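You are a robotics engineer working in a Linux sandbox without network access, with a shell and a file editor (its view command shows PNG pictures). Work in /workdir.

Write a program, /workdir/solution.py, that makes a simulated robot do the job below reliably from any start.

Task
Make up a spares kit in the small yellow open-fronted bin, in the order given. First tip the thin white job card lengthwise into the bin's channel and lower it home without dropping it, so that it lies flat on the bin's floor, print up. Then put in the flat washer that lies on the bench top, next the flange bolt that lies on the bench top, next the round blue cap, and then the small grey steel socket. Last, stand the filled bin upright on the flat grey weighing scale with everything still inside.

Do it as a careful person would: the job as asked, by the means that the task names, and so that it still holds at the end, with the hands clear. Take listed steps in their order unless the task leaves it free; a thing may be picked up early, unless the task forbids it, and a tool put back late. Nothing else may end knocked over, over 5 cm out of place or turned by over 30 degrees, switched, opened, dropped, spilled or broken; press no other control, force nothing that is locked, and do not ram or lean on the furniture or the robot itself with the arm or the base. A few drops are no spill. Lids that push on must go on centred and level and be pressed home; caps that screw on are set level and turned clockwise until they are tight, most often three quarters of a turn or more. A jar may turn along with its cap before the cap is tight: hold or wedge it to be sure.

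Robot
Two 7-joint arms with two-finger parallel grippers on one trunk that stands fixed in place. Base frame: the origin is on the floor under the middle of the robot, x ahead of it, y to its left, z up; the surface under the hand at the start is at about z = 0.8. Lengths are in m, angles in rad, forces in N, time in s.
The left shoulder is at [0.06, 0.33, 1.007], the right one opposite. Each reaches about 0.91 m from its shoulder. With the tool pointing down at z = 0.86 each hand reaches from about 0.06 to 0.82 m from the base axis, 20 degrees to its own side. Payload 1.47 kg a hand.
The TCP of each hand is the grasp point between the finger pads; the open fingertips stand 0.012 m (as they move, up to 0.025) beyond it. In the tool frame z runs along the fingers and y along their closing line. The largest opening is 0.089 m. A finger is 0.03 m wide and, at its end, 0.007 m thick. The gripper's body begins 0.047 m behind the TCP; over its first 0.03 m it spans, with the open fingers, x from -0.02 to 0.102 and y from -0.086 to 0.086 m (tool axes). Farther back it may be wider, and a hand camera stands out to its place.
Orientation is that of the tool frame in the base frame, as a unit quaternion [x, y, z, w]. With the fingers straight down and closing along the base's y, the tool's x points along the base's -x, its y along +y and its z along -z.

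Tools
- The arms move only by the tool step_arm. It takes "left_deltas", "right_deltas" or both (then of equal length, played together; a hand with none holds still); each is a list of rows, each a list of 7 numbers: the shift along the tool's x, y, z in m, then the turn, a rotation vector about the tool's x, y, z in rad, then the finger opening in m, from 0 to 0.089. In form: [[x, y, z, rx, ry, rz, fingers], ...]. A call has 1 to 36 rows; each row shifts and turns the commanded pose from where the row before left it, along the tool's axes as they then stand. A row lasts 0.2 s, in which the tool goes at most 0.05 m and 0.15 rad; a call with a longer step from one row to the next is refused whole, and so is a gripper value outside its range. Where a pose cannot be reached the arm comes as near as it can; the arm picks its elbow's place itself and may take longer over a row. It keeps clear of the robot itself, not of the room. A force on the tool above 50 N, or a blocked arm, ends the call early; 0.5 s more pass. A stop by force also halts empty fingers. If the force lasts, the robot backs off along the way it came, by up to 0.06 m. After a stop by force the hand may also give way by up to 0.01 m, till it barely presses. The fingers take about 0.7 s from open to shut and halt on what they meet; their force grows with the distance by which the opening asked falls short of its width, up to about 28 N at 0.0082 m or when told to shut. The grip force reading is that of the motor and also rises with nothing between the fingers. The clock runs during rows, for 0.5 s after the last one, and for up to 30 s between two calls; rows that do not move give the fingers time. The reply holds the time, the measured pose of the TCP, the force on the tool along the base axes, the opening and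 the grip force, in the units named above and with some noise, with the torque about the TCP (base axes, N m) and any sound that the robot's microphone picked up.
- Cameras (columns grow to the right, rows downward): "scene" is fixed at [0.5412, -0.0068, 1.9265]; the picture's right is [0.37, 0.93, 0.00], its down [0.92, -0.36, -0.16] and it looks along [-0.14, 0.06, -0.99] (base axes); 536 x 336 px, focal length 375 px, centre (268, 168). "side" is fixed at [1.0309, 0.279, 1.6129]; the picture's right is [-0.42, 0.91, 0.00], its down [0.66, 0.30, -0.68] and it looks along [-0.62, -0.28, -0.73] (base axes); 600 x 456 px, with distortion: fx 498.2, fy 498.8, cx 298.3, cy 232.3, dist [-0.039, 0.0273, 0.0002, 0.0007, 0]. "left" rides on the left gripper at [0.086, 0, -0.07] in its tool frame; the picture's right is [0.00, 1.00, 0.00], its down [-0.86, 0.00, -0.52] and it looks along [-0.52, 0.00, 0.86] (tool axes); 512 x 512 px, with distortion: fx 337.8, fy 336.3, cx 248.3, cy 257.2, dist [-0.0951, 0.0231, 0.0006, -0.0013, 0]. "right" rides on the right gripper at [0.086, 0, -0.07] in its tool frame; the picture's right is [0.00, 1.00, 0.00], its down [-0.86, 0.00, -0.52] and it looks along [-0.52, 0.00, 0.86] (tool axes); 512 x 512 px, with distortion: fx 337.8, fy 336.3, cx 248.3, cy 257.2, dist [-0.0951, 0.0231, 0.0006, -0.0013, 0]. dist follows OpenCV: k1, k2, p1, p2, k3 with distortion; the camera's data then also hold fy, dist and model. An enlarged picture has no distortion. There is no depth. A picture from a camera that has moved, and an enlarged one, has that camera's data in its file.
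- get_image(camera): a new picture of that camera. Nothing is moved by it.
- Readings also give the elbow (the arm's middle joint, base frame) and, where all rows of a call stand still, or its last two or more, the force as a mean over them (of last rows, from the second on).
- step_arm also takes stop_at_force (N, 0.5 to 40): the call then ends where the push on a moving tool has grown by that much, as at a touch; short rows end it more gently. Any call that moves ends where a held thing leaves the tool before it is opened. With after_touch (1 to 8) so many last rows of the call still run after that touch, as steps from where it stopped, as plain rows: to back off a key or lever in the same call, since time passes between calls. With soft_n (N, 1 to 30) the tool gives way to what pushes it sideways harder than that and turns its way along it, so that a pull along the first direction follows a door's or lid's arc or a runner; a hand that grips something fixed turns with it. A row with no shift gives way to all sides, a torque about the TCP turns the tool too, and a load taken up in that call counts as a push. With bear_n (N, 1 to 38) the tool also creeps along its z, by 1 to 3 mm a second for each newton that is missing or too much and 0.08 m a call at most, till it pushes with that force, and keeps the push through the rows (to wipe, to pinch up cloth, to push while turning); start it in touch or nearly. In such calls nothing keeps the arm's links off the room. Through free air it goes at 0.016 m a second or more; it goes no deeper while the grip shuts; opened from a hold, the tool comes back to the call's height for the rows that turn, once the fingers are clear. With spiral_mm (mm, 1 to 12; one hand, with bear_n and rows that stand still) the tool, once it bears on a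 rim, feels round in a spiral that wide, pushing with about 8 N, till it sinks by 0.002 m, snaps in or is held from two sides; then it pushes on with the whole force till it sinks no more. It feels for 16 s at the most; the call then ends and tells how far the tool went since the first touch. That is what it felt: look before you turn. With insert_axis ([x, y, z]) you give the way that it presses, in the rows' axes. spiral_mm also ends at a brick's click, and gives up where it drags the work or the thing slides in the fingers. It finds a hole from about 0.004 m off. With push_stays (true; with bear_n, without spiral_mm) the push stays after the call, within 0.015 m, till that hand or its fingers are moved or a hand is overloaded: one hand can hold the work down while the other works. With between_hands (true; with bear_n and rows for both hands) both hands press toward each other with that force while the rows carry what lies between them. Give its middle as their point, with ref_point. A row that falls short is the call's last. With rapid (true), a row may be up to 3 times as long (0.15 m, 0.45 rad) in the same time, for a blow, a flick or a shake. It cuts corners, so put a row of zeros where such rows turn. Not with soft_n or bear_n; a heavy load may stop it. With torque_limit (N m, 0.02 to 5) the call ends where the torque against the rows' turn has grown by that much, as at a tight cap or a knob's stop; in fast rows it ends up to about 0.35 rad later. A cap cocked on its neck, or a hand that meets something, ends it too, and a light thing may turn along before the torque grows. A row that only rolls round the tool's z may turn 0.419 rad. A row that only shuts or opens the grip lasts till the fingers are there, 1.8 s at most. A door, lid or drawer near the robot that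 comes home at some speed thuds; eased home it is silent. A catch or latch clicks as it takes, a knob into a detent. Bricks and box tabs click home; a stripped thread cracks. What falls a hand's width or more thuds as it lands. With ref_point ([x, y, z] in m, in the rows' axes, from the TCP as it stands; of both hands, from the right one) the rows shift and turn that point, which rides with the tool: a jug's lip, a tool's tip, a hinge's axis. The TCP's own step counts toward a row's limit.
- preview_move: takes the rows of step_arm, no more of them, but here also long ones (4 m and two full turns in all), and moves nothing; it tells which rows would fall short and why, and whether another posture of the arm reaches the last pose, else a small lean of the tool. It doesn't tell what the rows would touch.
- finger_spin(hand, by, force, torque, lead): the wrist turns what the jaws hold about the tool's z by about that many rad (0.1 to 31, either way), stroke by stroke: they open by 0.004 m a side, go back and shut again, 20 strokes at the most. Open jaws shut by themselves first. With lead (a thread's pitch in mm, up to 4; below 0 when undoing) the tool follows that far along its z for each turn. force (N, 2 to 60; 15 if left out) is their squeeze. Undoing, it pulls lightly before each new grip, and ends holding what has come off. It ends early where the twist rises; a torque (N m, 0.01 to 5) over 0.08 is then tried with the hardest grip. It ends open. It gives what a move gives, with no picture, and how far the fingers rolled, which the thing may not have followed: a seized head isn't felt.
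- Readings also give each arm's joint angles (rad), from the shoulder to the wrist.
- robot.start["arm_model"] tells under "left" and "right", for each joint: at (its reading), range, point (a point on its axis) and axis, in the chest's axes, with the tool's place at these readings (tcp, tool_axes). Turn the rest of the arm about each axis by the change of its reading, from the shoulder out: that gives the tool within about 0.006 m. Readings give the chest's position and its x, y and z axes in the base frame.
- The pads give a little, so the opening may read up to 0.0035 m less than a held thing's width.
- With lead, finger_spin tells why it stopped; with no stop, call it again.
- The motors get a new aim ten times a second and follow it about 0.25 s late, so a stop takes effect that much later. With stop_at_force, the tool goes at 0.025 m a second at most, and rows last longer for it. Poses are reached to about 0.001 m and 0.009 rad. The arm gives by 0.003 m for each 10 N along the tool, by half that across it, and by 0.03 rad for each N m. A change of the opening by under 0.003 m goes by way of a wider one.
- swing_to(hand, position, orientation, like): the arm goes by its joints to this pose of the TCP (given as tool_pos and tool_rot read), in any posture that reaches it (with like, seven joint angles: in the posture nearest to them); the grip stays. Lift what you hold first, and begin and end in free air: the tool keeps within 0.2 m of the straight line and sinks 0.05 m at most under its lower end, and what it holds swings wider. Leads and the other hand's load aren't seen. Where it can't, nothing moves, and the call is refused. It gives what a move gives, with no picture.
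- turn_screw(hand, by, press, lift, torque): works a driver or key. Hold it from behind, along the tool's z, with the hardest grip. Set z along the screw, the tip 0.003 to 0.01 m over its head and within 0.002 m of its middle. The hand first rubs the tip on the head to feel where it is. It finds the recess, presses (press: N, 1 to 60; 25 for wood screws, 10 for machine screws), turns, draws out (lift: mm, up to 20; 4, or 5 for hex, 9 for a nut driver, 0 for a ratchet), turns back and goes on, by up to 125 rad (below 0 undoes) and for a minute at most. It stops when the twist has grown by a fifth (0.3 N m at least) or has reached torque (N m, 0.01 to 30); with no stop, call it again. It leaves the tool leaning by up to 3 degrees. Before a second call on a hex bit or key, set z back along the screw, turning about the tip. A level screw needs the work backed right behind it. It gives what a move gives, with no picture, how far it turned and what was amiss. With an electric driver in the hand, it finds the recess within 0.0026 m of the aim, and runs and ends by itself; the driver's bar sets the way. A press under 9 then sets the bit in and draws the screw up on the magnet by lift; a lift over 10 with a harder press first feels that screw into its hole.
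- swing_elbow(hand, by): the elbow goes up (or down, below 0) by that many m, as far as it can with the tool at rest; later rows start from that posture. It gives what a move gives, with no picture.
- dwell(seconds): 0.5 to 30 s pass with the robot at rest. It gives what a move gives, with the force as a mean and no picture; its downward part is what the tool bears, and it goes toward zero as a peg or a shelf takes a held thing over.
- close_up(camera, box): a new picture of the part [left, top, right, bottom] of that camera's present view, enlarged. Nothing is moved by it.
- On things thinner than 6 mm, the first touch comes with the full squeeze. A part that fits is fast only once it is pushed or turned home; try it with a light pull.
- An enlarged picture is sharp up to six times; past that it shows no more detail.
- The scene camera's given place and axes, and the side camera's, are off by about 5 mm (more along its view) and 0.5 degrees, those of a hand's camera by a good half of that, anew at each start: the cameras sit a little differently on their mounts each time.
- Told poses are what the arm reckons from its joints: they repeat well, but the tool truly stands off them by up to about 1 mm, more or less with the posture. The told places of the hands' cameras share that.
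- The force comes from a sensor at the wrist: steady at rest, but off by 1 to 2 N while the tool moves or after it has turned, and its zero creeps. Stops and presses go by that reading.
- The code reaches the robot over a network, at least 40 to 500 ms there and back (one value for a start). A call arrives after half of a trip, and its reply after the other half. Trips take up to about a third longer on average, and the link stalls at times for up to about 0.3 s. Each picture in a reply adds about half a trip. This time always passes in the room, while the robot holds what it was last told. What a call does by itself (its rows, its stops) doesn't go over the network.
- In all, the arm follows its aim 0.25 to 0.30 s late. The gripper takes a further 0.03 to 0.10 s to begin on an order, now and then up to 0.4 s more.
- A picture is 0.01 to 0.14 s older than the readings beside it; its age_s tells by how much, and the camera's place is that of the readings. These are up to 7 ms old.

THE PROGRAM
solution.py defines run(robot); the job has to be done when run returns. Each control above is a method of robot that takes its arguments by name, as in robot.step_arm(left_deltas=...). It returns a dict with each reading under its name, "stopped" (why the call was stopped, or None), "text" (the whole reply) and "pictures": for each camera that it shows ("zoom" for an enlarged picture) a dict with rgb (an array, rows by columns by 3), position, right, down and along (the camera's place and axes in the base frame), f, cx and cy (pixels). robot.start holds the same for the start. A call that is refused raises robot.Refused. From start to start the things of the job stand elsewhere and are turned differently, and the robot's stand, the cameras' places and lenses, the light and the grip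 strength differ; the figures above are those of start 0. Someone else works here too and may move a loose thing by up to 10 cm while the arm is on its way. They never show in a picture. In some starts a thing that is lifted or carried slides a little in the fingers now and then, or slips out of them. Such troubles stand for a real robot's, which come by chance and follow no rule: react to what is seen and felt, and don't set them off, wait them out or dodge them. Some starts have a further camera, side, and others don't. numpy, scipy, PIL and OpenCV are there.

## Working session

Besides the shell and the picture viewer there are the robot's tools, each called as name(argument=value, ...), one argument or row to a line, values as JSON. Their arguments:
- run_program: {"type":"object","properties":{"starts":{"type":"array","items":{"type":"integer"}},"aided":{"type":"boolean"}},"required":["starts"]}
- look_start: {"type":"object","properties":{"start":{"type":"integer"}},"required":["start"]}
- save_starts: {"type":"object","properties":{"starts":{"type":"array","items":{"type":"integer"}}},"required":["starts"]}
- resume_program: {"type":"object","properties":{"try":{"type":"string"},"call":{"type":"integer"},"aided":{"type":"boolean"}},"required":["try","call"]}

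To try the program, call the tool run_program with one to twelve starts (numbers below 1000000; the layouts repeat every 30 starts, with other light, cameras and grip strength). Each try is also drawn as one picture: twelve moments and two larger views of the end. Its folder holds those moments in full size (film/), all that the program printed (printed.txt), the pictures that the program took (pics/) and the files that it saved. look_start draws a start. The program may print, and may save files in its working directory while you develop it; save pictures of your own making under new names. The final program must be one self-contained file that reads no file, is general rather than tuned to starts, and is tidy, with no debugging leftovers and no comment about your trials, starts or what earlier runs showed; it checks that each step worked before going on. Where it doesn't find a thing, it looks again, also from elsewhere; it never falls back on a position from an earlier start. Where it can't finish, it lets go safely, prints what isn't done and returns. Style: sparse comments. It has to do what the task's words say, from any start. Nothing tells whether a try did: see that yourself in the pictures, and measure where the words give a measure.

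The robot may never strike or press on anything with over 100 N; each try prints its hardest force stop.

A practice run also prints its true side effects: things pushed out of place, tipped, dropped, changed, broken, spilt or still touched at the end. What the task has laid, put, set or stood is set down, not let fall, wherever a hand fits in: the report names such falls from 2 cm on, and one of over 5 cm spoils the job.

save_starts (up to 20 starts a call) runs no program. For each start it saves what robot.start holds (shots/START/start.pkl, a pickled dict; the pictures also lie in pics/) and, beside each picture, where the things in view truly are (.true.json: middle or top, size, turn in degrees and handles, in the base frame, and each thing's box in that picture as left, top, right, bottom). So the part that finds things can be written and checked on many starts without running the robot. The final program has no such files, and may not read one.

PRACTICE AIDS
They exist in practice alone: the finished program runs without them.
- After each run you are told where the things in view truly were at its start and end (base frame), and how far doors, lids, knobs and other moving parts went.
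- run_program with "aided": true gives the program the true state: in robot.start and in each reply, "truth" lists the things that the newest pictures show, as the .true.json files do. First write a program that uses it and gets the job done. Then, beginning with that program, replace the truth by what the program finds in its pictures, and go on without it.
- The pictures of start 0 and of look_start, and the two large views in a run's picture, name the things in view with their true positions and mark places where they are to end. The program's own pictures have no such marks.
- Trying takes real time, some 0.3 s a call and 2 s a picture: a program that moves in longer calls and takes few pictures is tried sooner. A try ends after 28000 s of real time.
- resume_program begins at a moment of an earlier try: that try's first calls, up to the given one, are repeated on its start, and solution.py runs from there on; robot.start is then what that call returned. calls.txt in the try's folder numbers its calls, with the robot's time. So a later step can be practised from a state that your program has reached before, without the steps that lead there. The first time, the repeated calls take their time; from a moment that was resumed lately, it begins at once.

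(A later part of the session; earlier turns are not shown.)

```bash
cd /workdir; cat > show_truth.py <<'E'
import json,glob,pickle
for s in range(30):
    th={}
    for f in glob.glob(f'shots/{s}/pics/*.true.json'):
        for t in json.load(open(f))['things']:
            k=t['name']+('_top' if 'top' in t else '')
            if k not in th or 'size' in t: th[k]=t
    st=pickle.load(open(f'shots/{s}/start.pkl','rb'))
    print('--',s,list(st['pictures']),st['left_tool_pos'],st['right_tool_pos'], st['arm_model']['left']['point'][0], st['chest position'][2])
    out=[]
    for k,t in th.items():
        if k.endswith('_top'): continue
        if 'size' not in t: print('    ',t); continue
        out.append(f"{k.split()[-1]} {t['centre'][0]},{t['centre'][1]},{t['yaw']:.0f}"+(f" {t['size']}" if s==0 else ''))
    print('    ',' | '.join(out))
E
python3 show_truth.py; python3 - <<'E'
import json,glob,collections
c=collections.Counter()
for f in glob.glob('/workdir/shots/*/pics/*.true.json'):
    for t in json.load(open(f))['things']:
        c[(t['name'],str(t.get('size')),str(t.get('foot_top_z')),t.get('tilt'),tuple(t.keys()))]+=1
for k,v in sorted(c.items(),key=str): print(k,v)
E
```

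```text
-- 0 ['scene', 'right', 'left', 'side'] [0.332, 0.2076, 1.14] [0.3733, -0.1173, 1.143] [0.06, 0.33, 0.0] 1.0068
     card 0.415,0.367,-102 [0.127, 0.076, 0.0] | washer 0.409,0.11,178 [0.03, 0.026, 0.002] | bolt 0.341,-0.132,87 [0.019, 0.049, 0.017] | cap 0.383,0.208,68 [0.028, 0.027, 0.016] | socket 0.605,0.351,-10 [0.019, 0.018, 0.028] | bin 0.583,0.052,180 [0.097, 0.161, 0.075] | scale 0.456,-0.319,-36 [0.17, 0.22, 0.018]
-- 1 ['scene', 'right', 'left', 'side'] [0.3577, 0.2935, 1.1412] [0.3202, -0.0232, 1.1707] [0.06, 0.33, 0.0] 1.0069
     card 0.363,0.317,-70 | washer 0.601,0.079,-64 | bolt 0.346,0.027,-80 | cap 0.489,0.408,-70 | socket 0.64,0.201,-14 | bin 0.439,0.152,-123 | scale 0.465,-0.149,27
-- 2 ['scene', 'right', 'left', 'side'] [0.3405, 0.313, 1.115] [0.3185, -0.0306, 1.1552] [0.06, 0.33, 0.0] 1.0069
     {'name': 'bench scale tare button', 'centre': [0.524, -0.222, 0.819], 'handles': [[0.524, -0.222, 0.821]], 'moves': 'slides', 'axis': [0.0, 0.0, -1.0], 'now': -0.0, 'shut_open': [0.0, 0.002], 'box': [130, 225, 138, 231]}
     card 0.429,0.51,-14 | washer 0.445,0.011,33 | bolt 0.375,0.115,-64 | cap 0.331,0.34,-67 | socket 0.561,0.262,-68 | bin 0.53,0.142,-75 | scale 0.423,-0.209,50
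-- 3 ['scene', 'right', 'left', 'side'] [0.3322, 0.2075, 1.1767] [0.3844, -0.0764, 1.1408] [0.06, 0.33, 0.0] 1.007
     {'name': 'bench scale tare button', 'centre': [0.515, -0.127, 0.819], 'handles': [[0.515, -0.127, 0.821]], 'moves': 'slides', 'axis': [0.0, 0.0, -1.0], 'now': -0.0, 'shut_open': [0.0, 0.002], 'box': [219, 204, 226, 209]}
     card 0.548,0.384,-110 | washer 0.527,0.032,1 | bolt 0.452,0.11,127 | cap 0.52,0.283,166 | socket 0.529,0.105,128 | bin 0.62,0.052,180 | scale 0.464,-0.215,117
-- 4 ['scene', 'right', 'left', 'side'] [0.2923, 0.2613, 1.1883] [0.3913, -0.0238, 1.16] [0.06, 0.33, 0.0] 1.007
     {'name': 'bench scale tare button', 'centre': [0.402, -0.112, 0.819], 'handles': [[0.402, -0.112, 0.821]], 'moves': 'slides', 'axis': [0.0, 0.0, -1.0], 'now': -0.0, 'shut_open': [0.0, 0.002], 'box': [243, 293, 251, 300]}
     card 0.473,0.349,-150 | washer 0.508,0.235,40 | bolt 0.391,0.14,91 | cap 0.47,0.18,163 | socket 0.663,0.45,-128 | bin 0.476,0.023,-4 | scale 0.432,-0.209,165
-- 5 ['scene', 'right', 'left', 'side'] [0.3433, 0.1882, 1.1139] [0.3738, -0.1171, 1.1404] [0.06, 0.33, 0.0] 1.0069
     {'name': 'bench scale tare button', 'centre': [0.558, -0.192, 0.819], 'handles': [[0.558, -0.192, 0.821]], 'moves': 'slides', 'axis': [0.0, 0.0, -1.0], 'now': -0.0, 'shut_open': [0.0, 0.002], 'box': [220, 180, 228, 187]}
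     card 0.596,0.353,-126 | washer 0.531,-0.023,38 | bolt 0.481,-0.115,-61 | cap 0.553,0.237,167 | socket 0.509,0.32,-29 | bin 0.642,0.116,8 | scale 0.512,-0.283,121
-- 6 ['scene', 'right', 'left', 'side'] [0.3891, 0.3236, 1.1026] [0.4582, -0.0666, 1.1674] [0.06, 0.33, 0.0] 1.0069
     card 0.637,0.413,-2 | washer 0.466,0.07,-103 | bolt 0.43,0.254,-8 | cap 0.681,0.232,69 | socket 0.729,0.535,-158 | bin 0.655,0.129,71 | scale 0.498,-0.268,-15 | stamp 0.68,-0.146,-90
-- 7 ['scene', 'right', 'left', 'side'] [0.2989, 0.2523, 1.1657] [0.3194, -0.021, 1.173] [0.06, 0.33, 0.0] 1.007
     {'name': 'bench scale tare button', 'centre': [0.498, -0.023, 0.819], 'handles': [[0.498, -0.023, 0.821]], 'moves': 'slides', 'axis': [0.0, 0.0, -1.0], 'now': -0.0, 'shut_open': [0.0, 0.002], 'box': [228, 330, 239, 339]}
     card 0.495,0.413,79 | washer 0.418,0.241,-77 | bolt 0.426,0.154,-160 | cap 0.664,0.177,-138 | socket 0.68,0.28,-106 | bin 0.55,0.125,-163 | scale 0.419,-0.088,97
-- 8 ['scene', 'right', 'left', 'side'] [0.3655, 0.1396, 1.1484] [0.3728, -0.1206, 1.1391] [0.06, 0.33, 0.0] 1.0071
     {'name': 'bench scale tare button', 'centre': [0.448, -0.377, 0.819], 'handles': [[0.448, -0.377, 0.821]], 'moves': 'slides', 'axis': [0.0, 0.0, -1.0], 'now': -0.0, 'shut_open': [0.0, 0.002], 'box': [127, 371, 138, 382]}
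     card 0.395,0.119,0 | washer 0.431,0.01,-152 | bolt 0.418,-0.135,142 | cap 0.507,0.212,26 | socket 0.704,0.145,148 | bin 0.592,0.04,-163 | scale 0.515,-0.3,-74
-- 9 ['scene', 'right', 'left', 'side'] [0.3817, 0.2618, 1.0954] [0.3864, -0.0643, 1.182] [0.06, 0.33, 0.0] 1.0071
     {'name': 'bench scale tare button', 'centre': [0.335, -0.289, 0.819], 'handles': [[0.335, -0.289, 0.821]], 'moves': 'slides', 'axis': [0.0, 0.0, -1.0], 'now': -0.0, 'shut_open': [0.0, 0.002], 'box': [248, 172, 255, 177]}
     {'name': 'left bench drawer', 'centre': [0.494, 0.3, 0.675], 'handles': [[0.274, 0.3, 0.7]], 'moves': 'slides', 'axis': [-1.0, 0.0, 0.0], 'now': 0.0, 'shut_open': [0.0, 0.38]}
     card 0.464,0.342,-162 | washer 0.371,0.186,-96 | bolt 0.484,-0.129,-74 | cap 0.604,0.184,22 | socket 0.585,0.281,66 | bin 0.51,0.066,112 | scale 0.418,-0.348,-158
-- 10 ['scene', 'right', 'left', 'side'] [0.3881, 0.4625, 1.1614] [0.3881, 0.0532, 1.1206] [0.06, 0.33, 0.0] 1.0069
     {'name': 'bench scale tare button', 'centre': [0.485, -0.007, 0.819], 'handles': [[0.485, -0.007, 0.821]], 'moves': 'slides', 'axis': [0.0, 0.0, -1.0], 'now': -0.0, 'shut_open': [0.0, 0.002], 'box': [186, 220, 194, 226]}
     {'name': 'sponge', 'centre': [0.65, 0.05, 0.816], 'corners': [[0.699, 0.072, 0.803], [0.611, 0.087, 0.803], [0.601, 0.028, 0.817], [0.689, 0.013, 0.829]], 'top_z': 0.832, 'box': [102, 246, 154, 288]}
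     card 0.375,0.568,-64 | washer 0.319,0.315,74 | bolt 0.296,0.154,72 | cap 0.407,0.312,-60 | socket 0.626,0.374,34 | bin 0.599,0.242,173 | scale 0.397,-0.058,88 | stamp 0.58,-0.057,-90
-- 11 ['scene', 'right', 'left', 'side'] [0.312, 0.2375, 1.1876] [0.3177, -0.0395, 1.1573] [0.06, 0.33, 0.0] 1.0071
     {'name': 'bench scale tare button', 'centre': [0.386, -0.228, 0.819], 'handles': [[0.386, -0.228, 0.821]], 'moves': 'slides', 'axis': [0.0, 0.0, -1.0], 'now': -0.0, 'shut_open': [0.0, 0.002], 'box': [177, 237, 185, 243]}
     card 0.443,0.349,-162 | washer 0.265,0.158,147 | bolt 0.316,0.212,82 | cap 0.372,0.153,-150 | socket 0.484,0.46,141 | bin 0.605,0.111,-126 | scale 0.451,-0.307,-173
-- 12 ['scene', 'right', 'left', 'side'] [0.339, 0.1957, 1.139] [0.3851, -0.0707, 1.1645] [0.06, 0.33, 0.0] 1.0069
     card 0.519,0.407,57 | washer 0.589,0.154,-83 | bolt 0.326,0.117,-35 | cap 0.468,0.075,-179 | socket 0.629,0.235,106 | bin 0.57,0.002,180 | scale 0.405,-0.351,-85
-- 13 ['scene', 'right', 'left', 'side'] [0.3528, 0.1691, 1.1562] [0.3751, -0.1121, 1.1917] [0.06, 0.33, 0.0] 1.0069
     card 0.457,0.27,177 | washer 0.474,-0.166,137 | bolt 0.402,-0.192,-36 | cap 0.539,0.341,-98 | socket 0.526,0.076,136 | bin 0.406,0.122,-72 | scale 0.393,-0.394,-89
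-- 14 ['scene', 'right', 'left', 'side'] [0.3092, 0.2404, 1.186] [0.3204, 0.001, 1.1954] [0.06, 0.33, 0.0] 1.0071
     {'name': 'bench scale tare button', 'centre': [0.432, -0.062, 0.819], 'handles': [[0.432, -0.062, 0.821]], 'moves': 'slides', 'axis': [0.0, 0.0, -1.0], 'now': -0.0, 'shut_open': [0.0, 0.002], 'box': [214, 276, 224, 282]}
     card 0.392,0.428,89 | washer 0.472,0.261,160 | bolt 0.61,0.065,-124 | cap 0.507,0.458,170 | socket 0.685,0.077,-89 | bin 0.448,0.155,-88 | scale 0.46,-0.16,163
-- 15 ['scene', 'right', 'left', 'side'] [0.3366, 0.2007, 1.1384] [0.3682, -0.1336, 1.145] [0.06, 0.33, 0.0] 1.007
     card 0.467,0.125,47 | washer 0.581,0.165,109 | bolt 0.452,-0.063,-98 | cap 0.642,0.161,-98 | socket 0.544,0.248,61 | bin 0.624,0.011,-5 | scale 0.524,-0.351,-72
-- 16 ['scene', 'right', 'left', 'side'] [0.354, 0.2984, 1.1155] [0.3167, -0.0454, 1.1374] [0.06, 0.33, 0.0] 1.007
     {'name': 'bench scale tare button', 'centre': [0.355, -0.05, 0.819], 'handles': [[0.355, -0.05, 0.821]], 'moves': 'slides', 'axis': [0.0, 0.0, -1.0], 'now': -0.0, 'shut_open': [0.0, 0.002], 'box': [213, 215, 222, 221]}
     card 0.412,0.477,-131 | washer 0.492,0.16,87 | bolt 0.349,0.065,151 | cap 0.442,0.167,44 | socket 0.629,0.475,25 | bin 0.679,0.172,-78 | scale 0.439,-0.108,-157
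-- 17 ['scene', 'right', 'left', 'side'] [0.3187, 0.3352, 1.1532] [0.4625, 0.014, 1.1061] [0.06, 0.33, 0.0] 1.007
     {'name': 'sponge', 'centre': [0.7, 0.0, 0.816], 'corners': [[0.749, 0.022, 0.803], [0.661, 0.037, 0.803], [0.651, -0.022, 0.817], [0.739, -0.037, 0.829]], 'top_z': 0.832, 'box': [101, 264, 149, 301]}
     card 0.393,0.608,-37 | washer 0.487,0.031,13 | bolt 0.471,0.25,71 | cap 0.616,0.178,77 | socket 0.532,0.546,-92 | bin 0.571,0.381,-48 | scale 0.399,-0.139,-109 | stamp 0.63,-0.117,-90 | pad 0.77,-0.142,-90
-- 18 ['scene', 'right', 'left', 'side'] [0.3951, 0.4107, 1.1549] [0.3883, 0.0472, 1.0993] [0.06, 0.33, 0.0] 1.0069
     {'name': 'bench scale tare button', 'centre': [0.303, -0.094, 0.819], 'handles': [[0.303, -0.094, 0.821]], 'moves': 'slides', 'axis': [0.0, 0.0, -1.0], 'now': -0.0, 'shut_open': [0.0, 0.002], 'box': [191, 273, 200, 280]}
     {'name': 'sponge', 'centre': [0.65, 0.05, 0.816], 'corners': [[0.699, 0.072, 0.803], [0.611, 0.087, 0.803], [0.601, 0.028, 0.817], [0.689, 0.013, 0.829]], 'top_z': 0.832, 'box': [303, 345, 348, 399]}
     card 0.365,0.603,49 | washer 0.343,0.235,-155 | bolt 0.465,0.302,79 | cap 0.609,0.474,-80 | socket 0.448,0.372,111 | bin 0.499,0.163,26 | scale 0.402,-0.07,-109 | stamp 0.58,-0.115,-90
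-- 19 ['scene', 'right', 'left', 'side'] [0.36, 0.1545, 1.0886] [0.3577, -0.1598, 1.1925] [0.06, 0.33, 0.0] 1.0069
     {'name': 'left bench drawer', 'centre': [0.494, 0.25, 0.675], 'handles': [[0.274, 0.25, 0.7]], 'moves': 'slides', 'axis': [-1.0, 0.0, 0.0], 'now': 0.0, 'shut_open': [0.0, 0.38]}
     card 0.405,0.049,-165 | washer 0.516,0.132,51 | bolt 0.374,-0.236,165 | cap 0.475,0.282,34 | socket 0.526,0.069,-74 | bin 0.547,-0.072,-174 | scale 0.532,-0.313,4
-- 20 ['scene', 'right', 'left', 'side'] [0.4038, 0.2264, 1.1665] [0.3587, -0.1559, 1.103] [0.06, 0.33, 0.0] 1.007
     {'name': 'bench scale tare button', 'centre': [0.414, -0.473, 0.819], 'handles': [[0.414, -0.473, 0.821]], 'moves': 'slides', 'axis': [0.0, 0.0, -1.0], 'now': -0.0, 'shut_open': [0.0, 0.002], 'box': [50, 303, 61, 310]}
     card 0.584,0.301,80 | washer 0.618,-0.142,-77 | bolt 0.491,0.113,-87 | cap 0.58,0.207,19 | socket 0.663,0.101,-19 | bin 0.58,0.002,180 | scale 0.436,-0.373,-45
-- 21 ['scene', 'right', 'left', 'side'] [0.4616, 0.4807, 1.1224] [0.3178, 0.0409, 1.1573] [0.06, 0.33, 0.0] 1.007
     {'name': 'bench scale tare button', 'centre': [0.384, -0.193, 0.819], 'handles': [[0.384, -0.193, 0.821]], 'moves': 'slides', 'axis': [0.0, 0.0, -1.0], 'now': -0.0, 'shut_open': [0.0, 0.002], 'box': [146, 284, 154, 290]}
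     card 0.488,0.501,-158 | washer 0.457,0.354,-39 | bolt 0.359,0.102,-134 | cap 0.34,0.214,-131 | socket 0.649,0.383,26 | bin 0.508,0.155,42 | scale 0.401,-0.092,-42 | nut 0.834,0.462,-90 | cap 0.848,0.37,-90
-- 22 ['scene', 'right', 'left', 'side'] [0.3652, 0.2835, 1.1468] [0.4991, -0.0779, 1.1219] [0.06, 0.33, 0.0] 1.007
     {'name': 'bench scale tare button', 'centre': [0.554, -0.149, 0.819], 'handles': [[0.554, -0.149, 0.821]], 'moves': 'slides', 'axis': [0.0, 0.0, -1.0], 'now': -0.0, 'shut_open': [0.0, 0.002], 'box': [181, 227, 189, 234]}
     {'name': 'sponge', 'centre': [0.75, 0.0, 0.816], 'corners': [[0.799, 0.022, 0.803], [0.711, 0.037, 0.803], [0.701, -0.022, 0.817], [0.789, -0.037, 0.829]], 'top_z': 0.832, 'box': [129, 303, 192, 362]}
     card 0.42,0.377,158 | washer 0.402,-0.06,162 | bolt 0.413,0.194,-174 | cap 0.681,0.301,71 | socket 0.637,0.303,-142 | bin 0.549,0.065,177 | scale 0.476,-0.215,98 | stamp 0.68,-0.215,-90
-- 23 ['scene', 'right', 'left', 'side'] [0.3274, 0.2149, 1.1921] [0.3829, -0.0827, 1.1875] [0.06, 0.33, 0.0] 1.007
     card 0.357,0.356,-98 | washer 0.401,0.001,171 | bolt 0.365,0.139,-1 | cap 0.34,0.062,163 | socket 0.449,0.3,113 | bin 0.505,0.022,-17 | scale 0.349,-0.242,-50
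-- 24 ['scene', 'right', 'left', 'side'] [0.3501, 0.3689, 1.1599] [0.388, -0.0537, 1.1305] [0.06, 0.33, 0.0] 1.0069
     {'name': 'bench scale tare button', 'centre': [0.515, -0.299, 0.819], 'handles': [[0.515, -0.299, 0.821]], 'moves': 'slides', 'axis': [0.0, 0.0, -1.0], 'now': -0.0, 'shut_open': [0.0, 0.002], 'box': [185, 159, 192, 165]}
     {'name': 'sponge', 'centre': [0.7, 0.0, 0.816], 'corners': [[0.749, 0.022, 0.803], [0.661, 0.037, 0.803], [0.651, -0.022, 0.817], [0.739, -0.037, 0.829]], 'top_z': 0.832, 'box': [127, 258, 173, 295]}
     card 0.416,0.36,-77 | washer 0.38,0.102,-165 | bolt 0.346,0.05,-92 | cap 0.507,0.094,-94 | socket 0.58,0.379,-30 | bin 0.511,0.201,-110 | scale 0.47,-0.207,-7 | stamp 0.63,-0.149,-90
-- 25 ['scene', 'right', 'left', 'side'] [0.3535, 0.1683, 1.1651] [0.3805, -0.0936, 1.1957] [0.06, 0.33, 0.0] 1.007
     card 0.381,0.389,-123 | washer 0.4,0.138,-166 | bolt 0.323,0.064,118 | cap 0.613,0.283,97 | socket 0.556,0.052,-17 | bin 0.447,0.03,167 | scale 0.416,-0.434,-106
-- 26 ['scene', 'right', 'left', 'side'] [0.3354, 0.2018, 1.1272] [0.3783, -0.1008, 1.1933] [0.06, 0.33, 0.0] 1.0069
     card 0.456,0.314,-66 | washer 0.471,0.154,-5 | bolt 0.326,-0.019,115 | cap 0.68,0.321,-61 | socket 0.541,0.246,-76 | bin 0.482,-0.109,-172 | scale 0.428,-0.351,21
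-- 27 ['scene', 'right', 'left', 'side'] [0.3136, 0.2346, 1.1815] [0.378, -0.1032, 1.122] [0.06, 0.33, 0.0] 1.007
     {'name': 'sponge', 'centre': [0.65, -0.05, 0.816], 'corners': [[0.699, -0.028, 0.803], [0.611, -0.013, 0.803], [0.601, -0.072, 0.817], [0.689, -0.087, 0.829]], 'top_z': 0.832, 'box': [311, 334, 361, 391]}
     card 0.35,0.382,57 | washer 0.519,0.2,-16 | bolt 0.539,-0.125,-134 | cap 0.343,0.165,49 | socket 0.527,0.405,-37 | bin 0.399,0.011,-118 | scale 0.437,-0.351,6 | stamp 0.58,-0.257,-90
-- 28 ['scene', 'right', 'left', 'side'] [0.3403, 0.1935, 1.193] [0.3801, -0.0969, 1.1754] [0.06, 0.33, 0.0] 1.0071
     {'name': 'bench scale tare button', 'centre': [0.351, -0.358, 0.819], 'handles': [[0.351, -0.358, 0.821]], 'moves': 'slides', 'axis': [0.0, 0.0, -1.0], 'now': -0.0, 'shut_open': [0.0, 0.002], 'box': [211, 127, 219, 132]}
     card 0.3,0.427,75 | washer 0.33,-0.044,22 | bolt 0.554,-0.02,-142 | cap 0.444,0.202,-38 | socket 0.598,0.239,-2 | bin 0.424,0.031,-6 | scale 0.415,-0.278,-71 | stamp 0.58,-0.276,-90
-- 29 ['scene', 'right', 'left', 'side'] [0.4852, 0.4485, 1.0937] [0.4628, 0.0038, 1.0928] [0.06, 0.33, 0.0] 1.0069
     {'name': 'sponge', 'centre': [0.7, 0.05, 0.816], 'corners': [[0.749, 0.072, 0.803], [0.661, 0.087, 0.803], [0.651, 0.028, 0.817], [0.739, 0.013, 0.829]], 'top_z': 0.832, 'box': [222, 377, 275, 444]}
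     {'name': 'left bench drawer', 'centre': [0.494, 0.35, 0.675], 'handles': [[0.274, 0.35, 0.7]], 'moves': 'slides', 'axis': [-1.0, 0.0, 0.0], 'now': 0.0, 'shut_open': [0.0, 0.38]}
     {'name': 'bench scale tare button', 'centre': [0.478, -0.338, 0.819], 'handles': [[0.478, -0.338, 0.821]], 'moves': 'slides', 'axis': [0.0, 0.0, -1.0], 'now': -0.0, 'shut_open': [0.0, 0.002], 'box': [85, 274, 94, 281]}
     card 0.401,0.415,85 | washer 0.319,0.373,-111 | bolt 0.324,0.045,-6 | cap 0.602,0.22,91 | socket 0.478,0.445,-56 | bin 0.499,0.21,-20 | scale 0.425,-0.25,-2 | stamp 0.63,-0.105,-90 | nut 0.834,0.512,-90 | cap 0.848,0.42,-90 | nut 0.834,0.328,-90 | pad 0.77,-0.13,-90
('bench scale tare button', 'None', 'None', None, ('name', 'centre', 'handles', 'moves', 'axis', 'now', 'shut_open')) 22
('bench scale tare button', 'None', 'None', None, ('name', 'centre', 'handles', 'moves', 'axis', 'now', 'shut_open', 'box')) 50
('bench scale', '[0.17, 0.22, 0.018]', '[0.8, 0.818]', 0, ('name', 'centre', 'size', 'yaw', 'tilt', 'foot_top_z')) 15
('bench scale', '[0.17, 0.22, 0.018]', '[0.8, 0.818]', 0, ('name', 'centre', 'size', 'yaw', 'tilt', 'foot_top_z', 'box')) 105
('flange bolt', '[0.019, 0.049, 0.017]', '[0.799, 0.817]', 1, ('name', 'centre', 'size', 'yaw', 'tilt', 'foot_top_z')) 4
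('flange bolt', '[0.019, 0.049, 0.017]', '[0.799, 0.817]', 1, ('name', 'centre', 'size', 'yaw', 'tilt', 'foot_top_z', 'box')) 116
('front left nut', '[0.02, 0.017, 0.01]', '[0.924, 0.934]', 0, ('name', 'centre', 'size', 'yaw', 'tilt', 'foot_top_z')) 4
('front left nut', '[0.02, 0.017, 0.01]', '[0.924, 0.934]', 0, ('name', 'centre', 'size', 'yaw', 'tilt', 'foot_top_z', 'box')) 4
('front right nut', '[0.02, 0.017, 0.01]', '[0.924, 0.934]', 0, ('name', 'centre', 'size', 'yaw', 'tilt', 'foot_top_z')) 3
('front right nut', '[0.02, 0.017, 0.01]', '[0.924, 0.934]', 0, ('name', 'centre', 'size', 'yaw', 'tilt', 'foot_top_z', 'box')) 1
('ink pad', '[0.11, 0.144, 0.016]', '[0.8, 0.816]', 0, ('name', 'centre', 'size', 'yaw', 'tilt', 'foot_top_z')) 1
('ink pad', '[0.11, 0.144, 0.016]', '[0.8, 0.816]', 0, ('name', 'centre', 'size', 'yaw', 'tilt', 'foot_top_z', 'box')) 7
('job card', '[0.127, 0.076, 0.0]', '[0.8, 0.8]', 0, ('name', 'centre', 'size', 'yaw', 'tilt', 'foot_top_z')) 12
('job card', '[0.127, 0.076, 0.0]', '[0.8, 0.8]', 0, ('name', 'centre', 'size', 'yaw', 'tilt', 'foot_top_z', 'box')) 108
('left bench drawer', 'None', 'None', None, ('name', 'centre', 'handles', 'moves', 'axis', 'now', 'shut_open')) 6
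('left bench drawer', 'None', 'None', None, ('name', 'centre', 'handles', 'moves', 'axis', 'now', 'shut_open', 'box')) 6
('new breather cap', '[0.028, 0.027, 0.016]', '[0.8, 0.816]', 0, ('name', 'centre', 'size', 'yaw', 'tilt', 'foot_top_z', 'box')) 120
('old breather cap', '[0.028, 0.027, 0.016]', '[0.932, 0.948]', 0, ('name', 'centre', 'size', 'yaw', 'tilt', 'foot_top_z')) 4
('old breather cap', '[0.028, 0.027, 0.016]', '[0.932, 0.948]', 0, ('name', 'centre', 'size', 'yaw', 'tilt', 'foot_top_z', 'box')) 4
('rubber stamp', '[0.062, 0.032, 0.078]', '[0.8, 0.878]', 0, ('name', 'centre', 'size', 'yaw', 'tilt', 'foot_top_z', 'handles')) 6
('rubber stamp', '[0.062, 0.032, 0.078]', '[0.8, 0.878]', 0, ('name', 'centre', 'size', 'yaw', 'tilt', 'foot_top_z', 'handles', 'box')) 30
('small bolt bin', '[0.081, 0.139]', 'None', None, ('name', 'top', 'size', 'yaw')) 120
('small bolt bin', '[0.097, 0.161, 0.075]', '[0.8, 0.875]', 0, ('name', 'centre', 'size', 'yaw', 'tilt', 'foot_top_z', 'box')) 120
('socket', '[0.019, 0.018, 0.028]', '[0.8, 0.828]', 0, ('name', 'centre', 'size', 'yaw', 'tilt', 'foot_top_z')) 13
('socket', '[0.019, 0.018, 0.028]', '[0.8, 0.828]', 0, ('name', 'centre', 'size', 'yaw', 'tilt', 'foot_top_z', 'box')) 107
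('sponge', 'None', 'None', None, ('name', 'centre', 'corners', 'top_z', 'box')) 28
('washer', '[0.03, 0.026, 0.002]', '[0.8, 0.802]', 0, ('name', 'centre', 'size', 'yaw', 'tilt', 'foot_top_z')) 2
('washer', '[0.03, 0.026, 0.002]', '[0.8, 0.802]', 0, ('name', 'centre', 'size', 'yaw', 'tilt', 'foot_top_z', 'box')) 118
```

```bash
cd /workdir; mkdir -p v; cat > montage.py <<'E'
import sys,cv2,numpy as np,pickle
def mont(ims,cols,scale=1):
    h=max(i.shape[0] for i in ims); w=max(i.shape[1] for i in ims)
    rows=(len(ims)+cols-1)//cols
    M=np.zeros((rows*h,cols*w,3),np.uint8)
    for k,i in enumerate(ims):
        r,c=divmod(k,cols); M[r*h:r*h+i.shape[0],c*w:c*w+i.shape[1]]=i
    if scale!=1: M=cv2.resize(M,None,fx=scale,fy=scale,interpolation=cv2.INTER_AREA if scale<1 else cv2.INTER_CUBIC)
    return M
if __name__=='__main__':
    cam=sys.argv[1]; ss=[int(a) for a in sys.argv[3:]]
    ims=[]
    for s in ss:
        st=pickle.load(open(f'shots/{s}/start.pkl','rb'))
        im=st['pictures'][cam]['rgb'][:,:,::-1].copy()
        cv2.putText(im,str(s),(5,20),0,0.7,(0,0,255),2); ims.append(im)
    cv2.imwrite(sys.argv[2],mont(ims,3))
E
python3 montage.py scene v/a.png 0 1 2 3 4 5 6 7 8 9 10 11; python3 montage.py left v/b.png 1 2 3 4 5 6
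```

```text
(no output)
```

View /workdir/v/a.png

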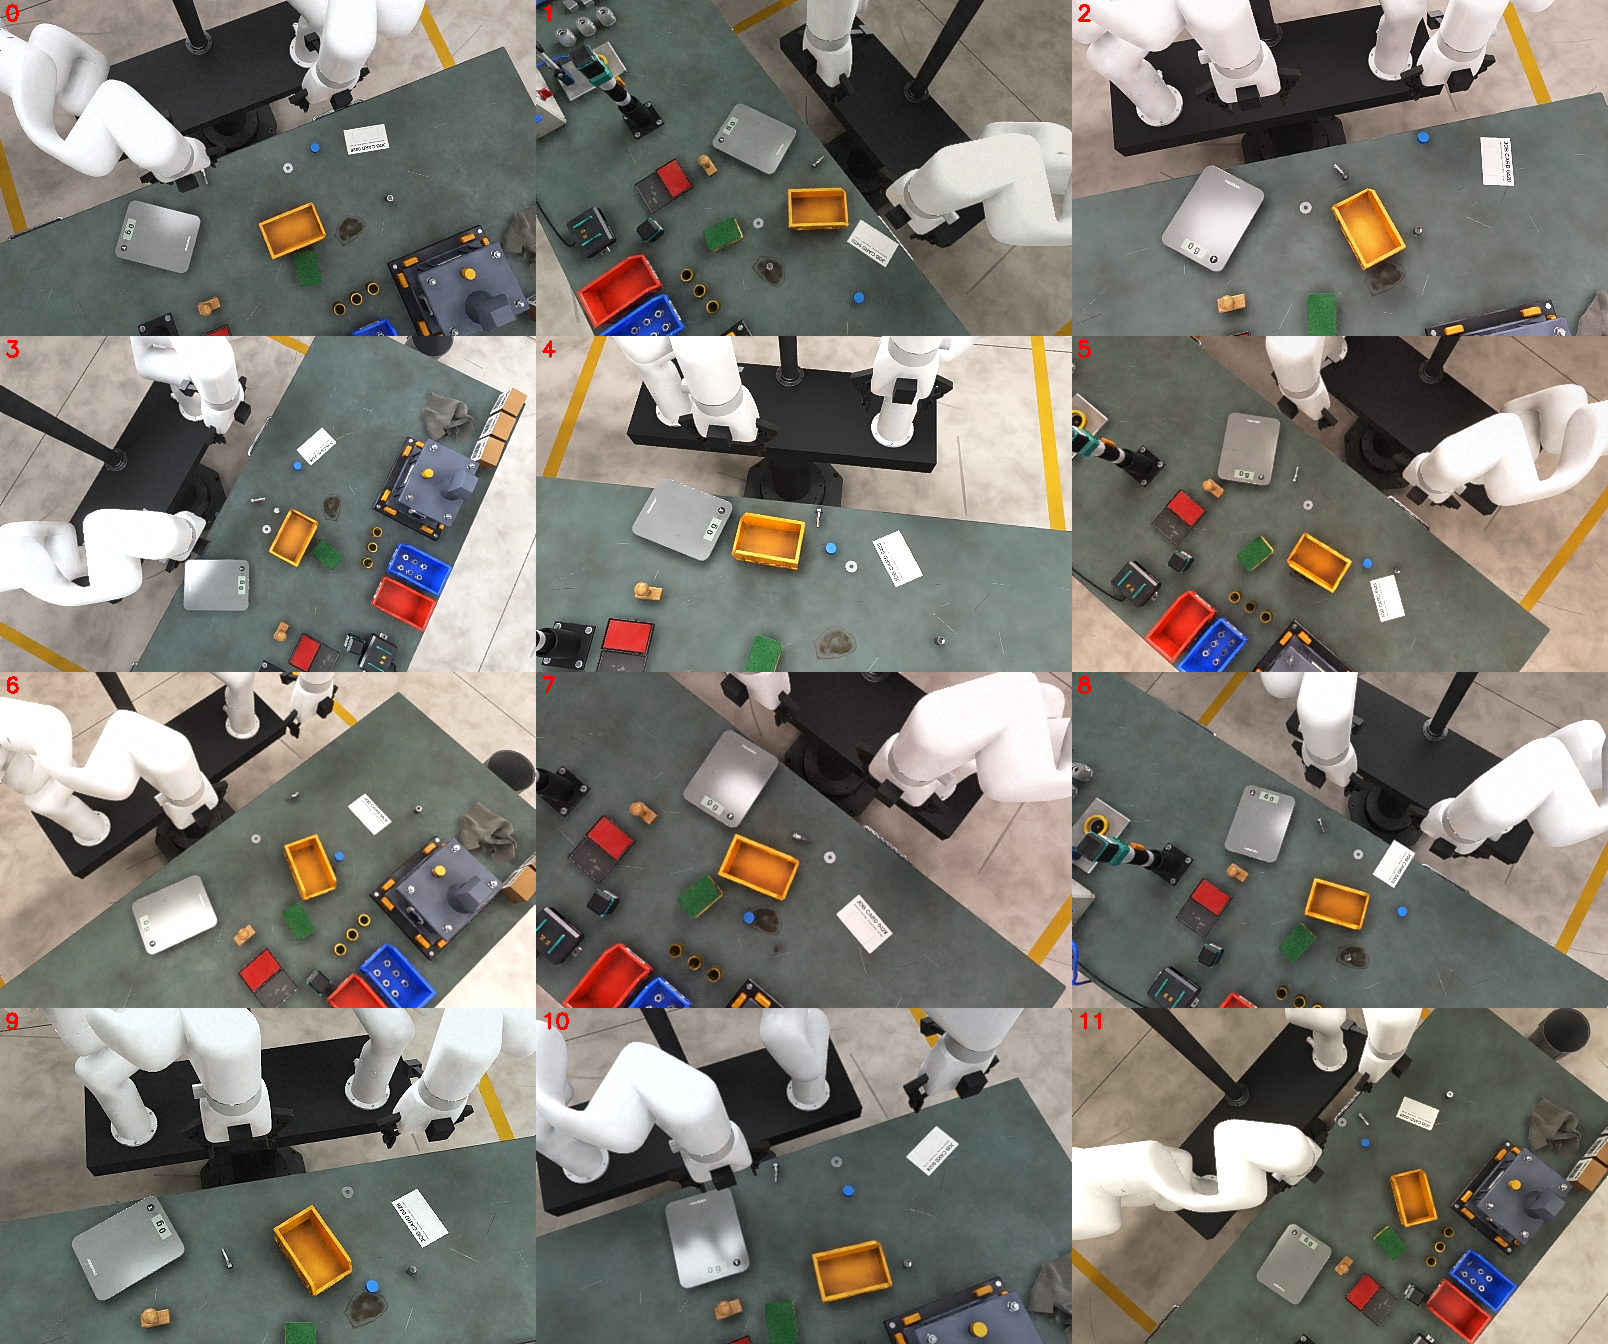

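View /workdir/v/b.png

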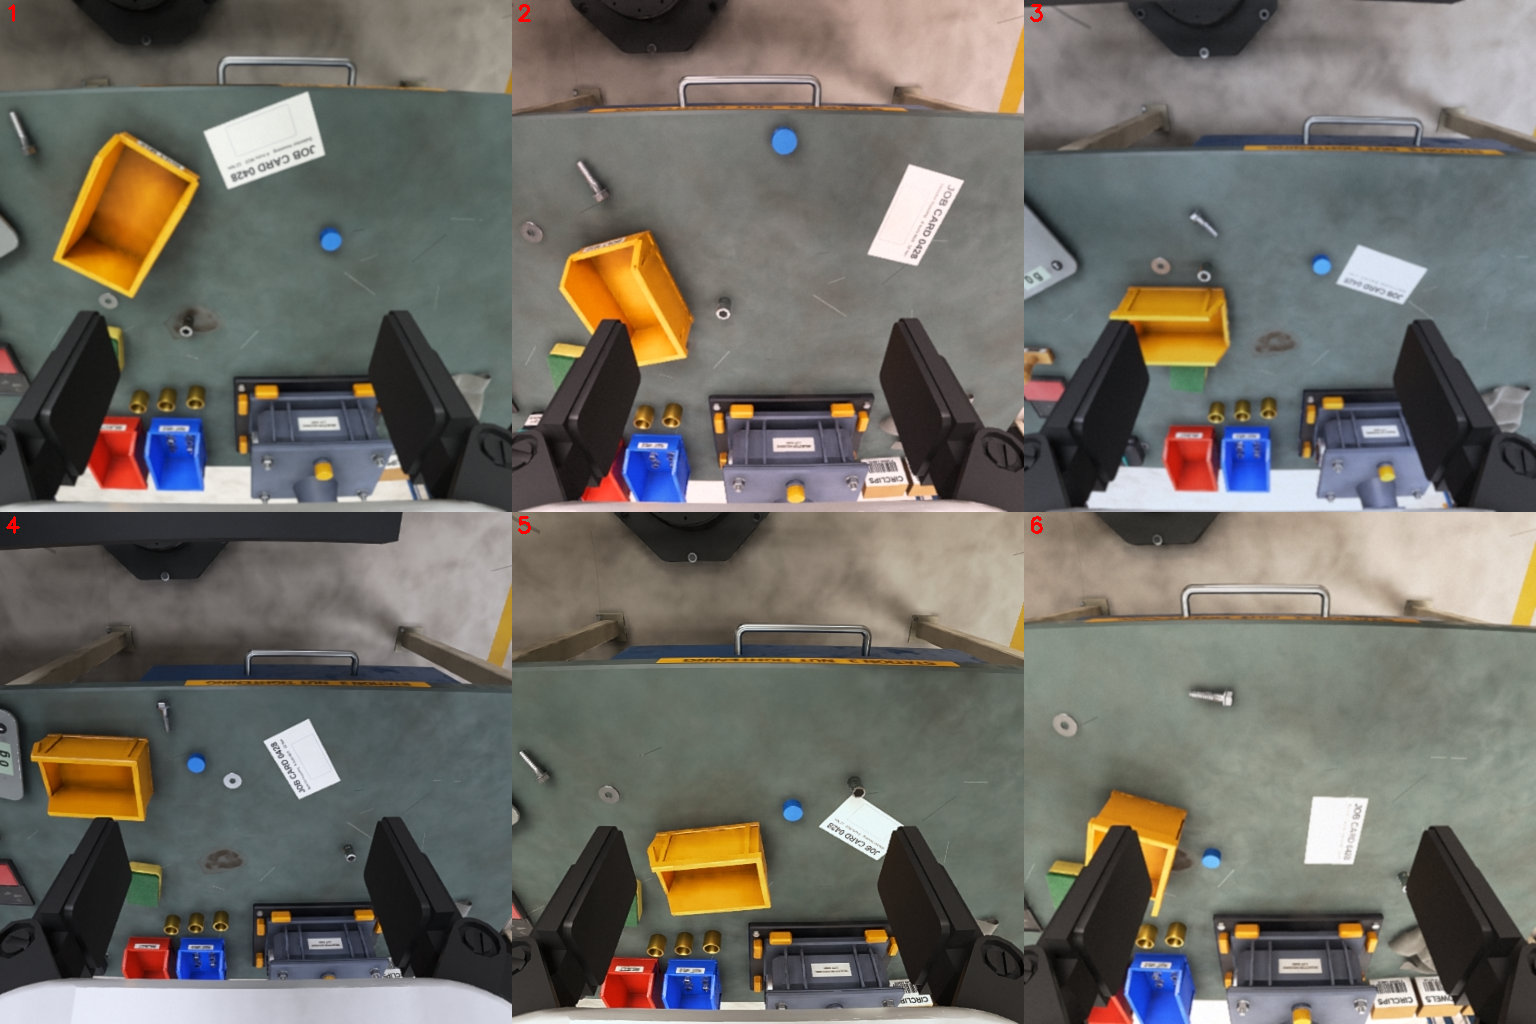

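```bash
cd /workdir; cat > base.py <<'E'
import numpy as np, cv2, pickle, time
from scipy.spatial.transform import Rotation as Rot

UP=np.array([0,0,1.0])
def unit(v):
    v=np.asarray(v,float); return v/np.linalg.norm(v)
def Rz(a): return Rot.from_rotvec([0,0,a]).as_matrix()
def rotv(axis,a): return Rot.from_rotvec(unit(axis)*a).as_matrix()
DOWN=np.diag([-1.0,1,-1])
def frame(z,y):
    z=unit(z); y=unit(y-np.dot(y,z)*z); return np.column_stack([np.cross(y,z),y,z])

class Bot:
    def __init__(s,robot):
        s.r=robot; s.last=robot.start; s.truth={}
        s.grip={h:min(0.089,max(0,robot.start[h+'_grip_width'])) for h in('left','right')}
        s.note(robot.start)
    def note(s,rep):
        if 'left_tool_pos' in rep: s.last=rep
        for t in rep.get('truth',[]) if isinstance(rep.get('truth'),list) else (rep.get('truth') or {}).get('things',[]):
            s.truth[t['name']+('_top' if 'top' in t else '')]=t
        return rep
    def pose(s,h):
        return np.array(s.last[h+'_tool_pos'],float),Rot.from_quat(s.last[h+'_tool_rot']).as_matrix()
    def rows(s,h,way,step=0.045,turn=0.14):
        p,R=s.pose(h); g=s.grip[h]; out=[]
        for w in way:
            q=np.array(w[0],float) if w[0] is not None else p; Q=w[1] if w[1] is not None else R
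            g1=w[2] if len(w)>2 and w[2] is not None else g
            rv=Rot.from_matrix(R.T@Q).as_rotvec()
            n=max(1,int(np.ceil(max(np.linalg.norm(q-p)/step,np.linalg.norm(rv)/turn))), w[3] if len(w)>3 else 1)
            for i in range(n):
                Ri=R@Rot.from_rotvec(rv*i/n).as_matrix()
                out.append([*map(float,Ri.T@(q-p)/n),*map(float,rv/n),float(g1)])
            p,R,g=q,Q,g1
        return out
    def go(s,h,way,step=0.045,turn=0.14,**kw):
        rows=s.rows(h,way,step,turn)
        for i in range(0,len(rows),36):
            rep=s.note(s.r.step_arm(**{h+'_deltas':rows[i:i+36]},**kw))
            s.grip[h]=rows[i:i+36][-1][6]
            if rep['stopped']: print('stopped',rep['stopped']); break
        return rep
    def say(s,h,tag=''):
        l=s.last
        print(tag,'t',l['t'],'p',np.round(l[h+'_tool_pos'],4),'q',np.round(l[h+'_tool_rot'],4),'F',l[h+'_contact_force'],'T',l[h+'_wrist_torque'],'w',l[h+'_grip_width'],'gf',l[h+'_grip_force'])
    def pic(s,cam):
        return s.note(s.r.get_image(camera=cam))['pictures'][cam]
E
cat > e1.py <<'E'
def run(robot):
    b=Bot(robot)
    print(robot.start.keys()); print(robot.start.get('truth'))
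    T=b.truth
    c=np.array(T['job card']['centre']); bn=np.array(T['small bolt bin']['centre'])
    r=b.go('right',[((0.35,-0.3,1.1),DOWN)])
    print(r['text']); print(r['pictures'].keys())
    r=b.go('left',[((c[0]+0.03,c[1],0.9),DOWN)])
    print(r['text'])
    r=robot.get_image(camera='left'); print(r['text'], r.keys())
    r=b.go('left',[((bn[0]+0.03,bn[1],0.96),DOWN)]); b.say('left')
    b.pic('left')
    r=robot.close_up(camera='side',box=[200,250,360,410]); print(r['text'],{k:v for k,v in r['pictures']['zoom'].items() if k!='rgb'}, r['pictures']['zoom']['rgb'].shape)
    r=b.go('left',[((bn[0],bn[1]+0.08,0.96),Rz(-np.pi/2)@DOWN)]); b.say('left')
    b.pic('left')
    r=b.go('left',[((0.4,0.2,1.0),DOWN,0.0,1)]); b.say('left')
    b.pic('left'); b.pic('side')
    print(robot.preview_move(left_deltas=[[0,0,0,0,1.5,0,0]])['text'])
    print(robot.preview_move(left_deltas=[[0,0,0,0,-1.5,0,0]]))
E
cat base.py e1.py > solution.py
```

```text
(no output)
```

run_program(
  starts=[0],
  aided=true,
)

```text
start 0: the program ran to its end; ended at 11 s after 13 calls; force stops 0; side effects: none; picture: runs/003_start0/film.png
truly, at the start (base frame, m): job card middle [0.415, 0.367, 0.8], turned -102.0 degrees; small bolt bin top [0.583, 0.05, 0.804], turned 180.0 degrees; washer middle [0.409, 0.11, 0.801], turned 178.0 degrees; flange bolt middle [0.341, -0.132, 0.808], turned 87.0 degrees; new breather cap middle [0.383, 0.208, 0.808], turned 68.0 degrees; socket middle [0.605, 0.351, 0.814], turned -10.0 degrees; small bolt bin middle [0.583, 0.052, 0.837], turned 180.0 degrees; bench scale middle [0.456, -0.319, 0.809], turned -36.0 degrees
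truly, at the end (base frame, m): job card middle [0.415, 0.367, 0.8], turned -102.0 degrees; small bolt bin top [0.583, 0.05, 0.804], turned 180.0 degrees; washer middle [0.409, 0.11, 0.801], turned 178.0 degrees; flange bolt middle [0.341, -0.132, 0.808], turned 87.0 degrees; new breather cap middle [0.383, 0.208, 0.808], turned 68.0 degrees; socket middle [0.605, 0.351, 0.814], turned -10.0 degrees; small bolt bin middle [0.583, 0.052, 0.837], turned 180.0 degrees; bench scale middle [0.456, -0.319, 0.809], turned -36.0 degrees; bench scale tare button middle [0.451, -0.421, 0.819], slid to -0.0 (shut 0.0, open 0.002); left bench drawer middle [0.494, 0.35, 0.675], slid to 0.0 (shut 0.0, open 0.38); nutrunner trigger middle [0.694, -0.41, 1.003], slid to -0.0 (shut 0.0, open 0.004); sponge middle [0.7, 0.05, 0.816]; main battery pack middle [0.72, -0.41, 1.112], turned -90.0 degrees; cordless pulse nutrunner middle [0.72, -0.41, 0.979], turned -90.0 degrees; rubber stamp middle [0.693, -0.25, 0.839], turned -90.0 degrees
truly, parts that move: bench scale tare button slides from 0 (shut) to 2 (open) mm: -0 at the start, -0 to -0 on the way, -0 at the end; nutrunner trigger slides from 0 (shut) to 4 (open) mm: -0 at the start, -0 to -0 on the way, -0 at the end; left bench drawer slides from 0 (shut) to 380 (open) mm: 0 at the start, 0 to 0 on the way, 0 at the end
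0.004  1.     0.004  0.004] F [0.1, 0.2, 0.3] T [-0.02, 0.01, -0.02] w 0.0 gf 23.1
every row is in reach
{'stopped': None, 'text': 'every row is in reach', 'every row is in reach': '', 'truth': [{'name': 'job card', 'centre': [0.415, 0.367, 0.8], 'size': [0.127, 0.076, 0.0], 'yaw': -102.0, 'tilt': 0, 'foot_top_z': [0.8, 0.8]}, {'name': 'small bolt bin', 'top': [0.583, 0.05, 0.804], 'size': [0.081, 0.139], 'yaw': 180.0}, {'name': 'washer', 'centre': [0.409, 0.11, 0.801], 'size': [0.03, 0.026, 0.002], 'yaw': 178.0, 'tilt': 0, 'foot_top_z': [0.8, 0.802]}, {'name': 'flange bolt', 'centre': [0.341, -0.132, 0.808], 'size': [0.019, 0.049, 0.017], 'yaw': 87.0, 'tilt': 1, 'foot_top_z': [0.799, 0.817]}, {'name': 'new breather cap', 'centre': [0.383, 0.208, 0.808], 'size': [0.028, 0.027, 0.016], 'yaw': 68.0, 'tilt': 0, 'foot_top_z': [0.8, 0.816]}, {'name': 'socket', 'centre': [0.605, 0.351, 0.814], 'size': [0.019, 0.018, 0.028], 'yaw': -10.0, 'tilt': 0, 'foot_top_z': [0.8, 0.828]}, {'name': 'small bolt bin', 'centre': [0.583, 0.052, 0.837], 'size': [0.097, 0.161, 0.075], 'yaw': 180.0, 'tilt': 0, 'foot_top_z': [0.8, 0.875]}, {'name': 'bench scale', 'centre': [0.456, -0.319, 0.809], 'size': [0.17, 0.22, 0.018], 'yaw': -36.0, 'tilt': 0, 'foot_top_z': [0.8, 0.818]}, {'name': 'bench scale tare button', 'centre': [0.451, -0.421, 0.819], 'handles': [[0.451, -0.421, 0.821]], 'moves': 'slides', 'axis': [0.0, 0.0, -1.0], 'now': -0.0, 'shut_open': [0.0, 0.002]}, {'name': 'left bench drawer', 'centre': [0.494, 0.35, 0.675], 'handles': [[0.274, 0.35, 0.7]], 'moves': 'slides', 'axis': [-1.0, 0.0, 0.0], 'now': 0.0, 'shut_open': [0.0, 0.38]}, {'name': 'nutrunner trigger', 'centre': [0.694, -0.41, 1.003], 'handles': [[0.689, -0.41, 1.003]], 'moves': 'slides', 'axis': [1.0, 0.0, 0.0], 'now': -0.0, 'shut_open':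 [0.0, 0.004]}, {'name': 'sponge', 'centre': [0.7, 0.05, 0.816], 'corners': [[0.749, 0.072, 0.803], [0.661, 0.087, 0.803], [0.651, 0.028, 0.817], [0.739, 0.013, 0.829]], 'top_z': 0.832}, {'name': 'main battery pack', 'centre': [0.72, -0.41, 1.112], 'size': [0.048, 0.048, 0.058], 'yaw': -90.0, 'tilt': 0, 'foot_top_z': [1.083, 1.141]}, {'name': 'cordless pulse nutrunner', 'centre': [0.72, -0.41, 0.979], 'size': [0.052, 0.052, 0.207], 'yaw': -90.0, 'tilt': 0, 'foot_top_z': [0.876, 1.083]}, {'name': 'rubber stamp', 'centre': [0.693, -0.25, 0.839], 'size': [0.062, 0.032, 0.078], 'yaw': -90.0, 'tilt': 0, 'foot_top_z': [0.8, 0.878], 'handles': [[0.693, -0.25, 0.861]]}], 'pictures': {}}
```

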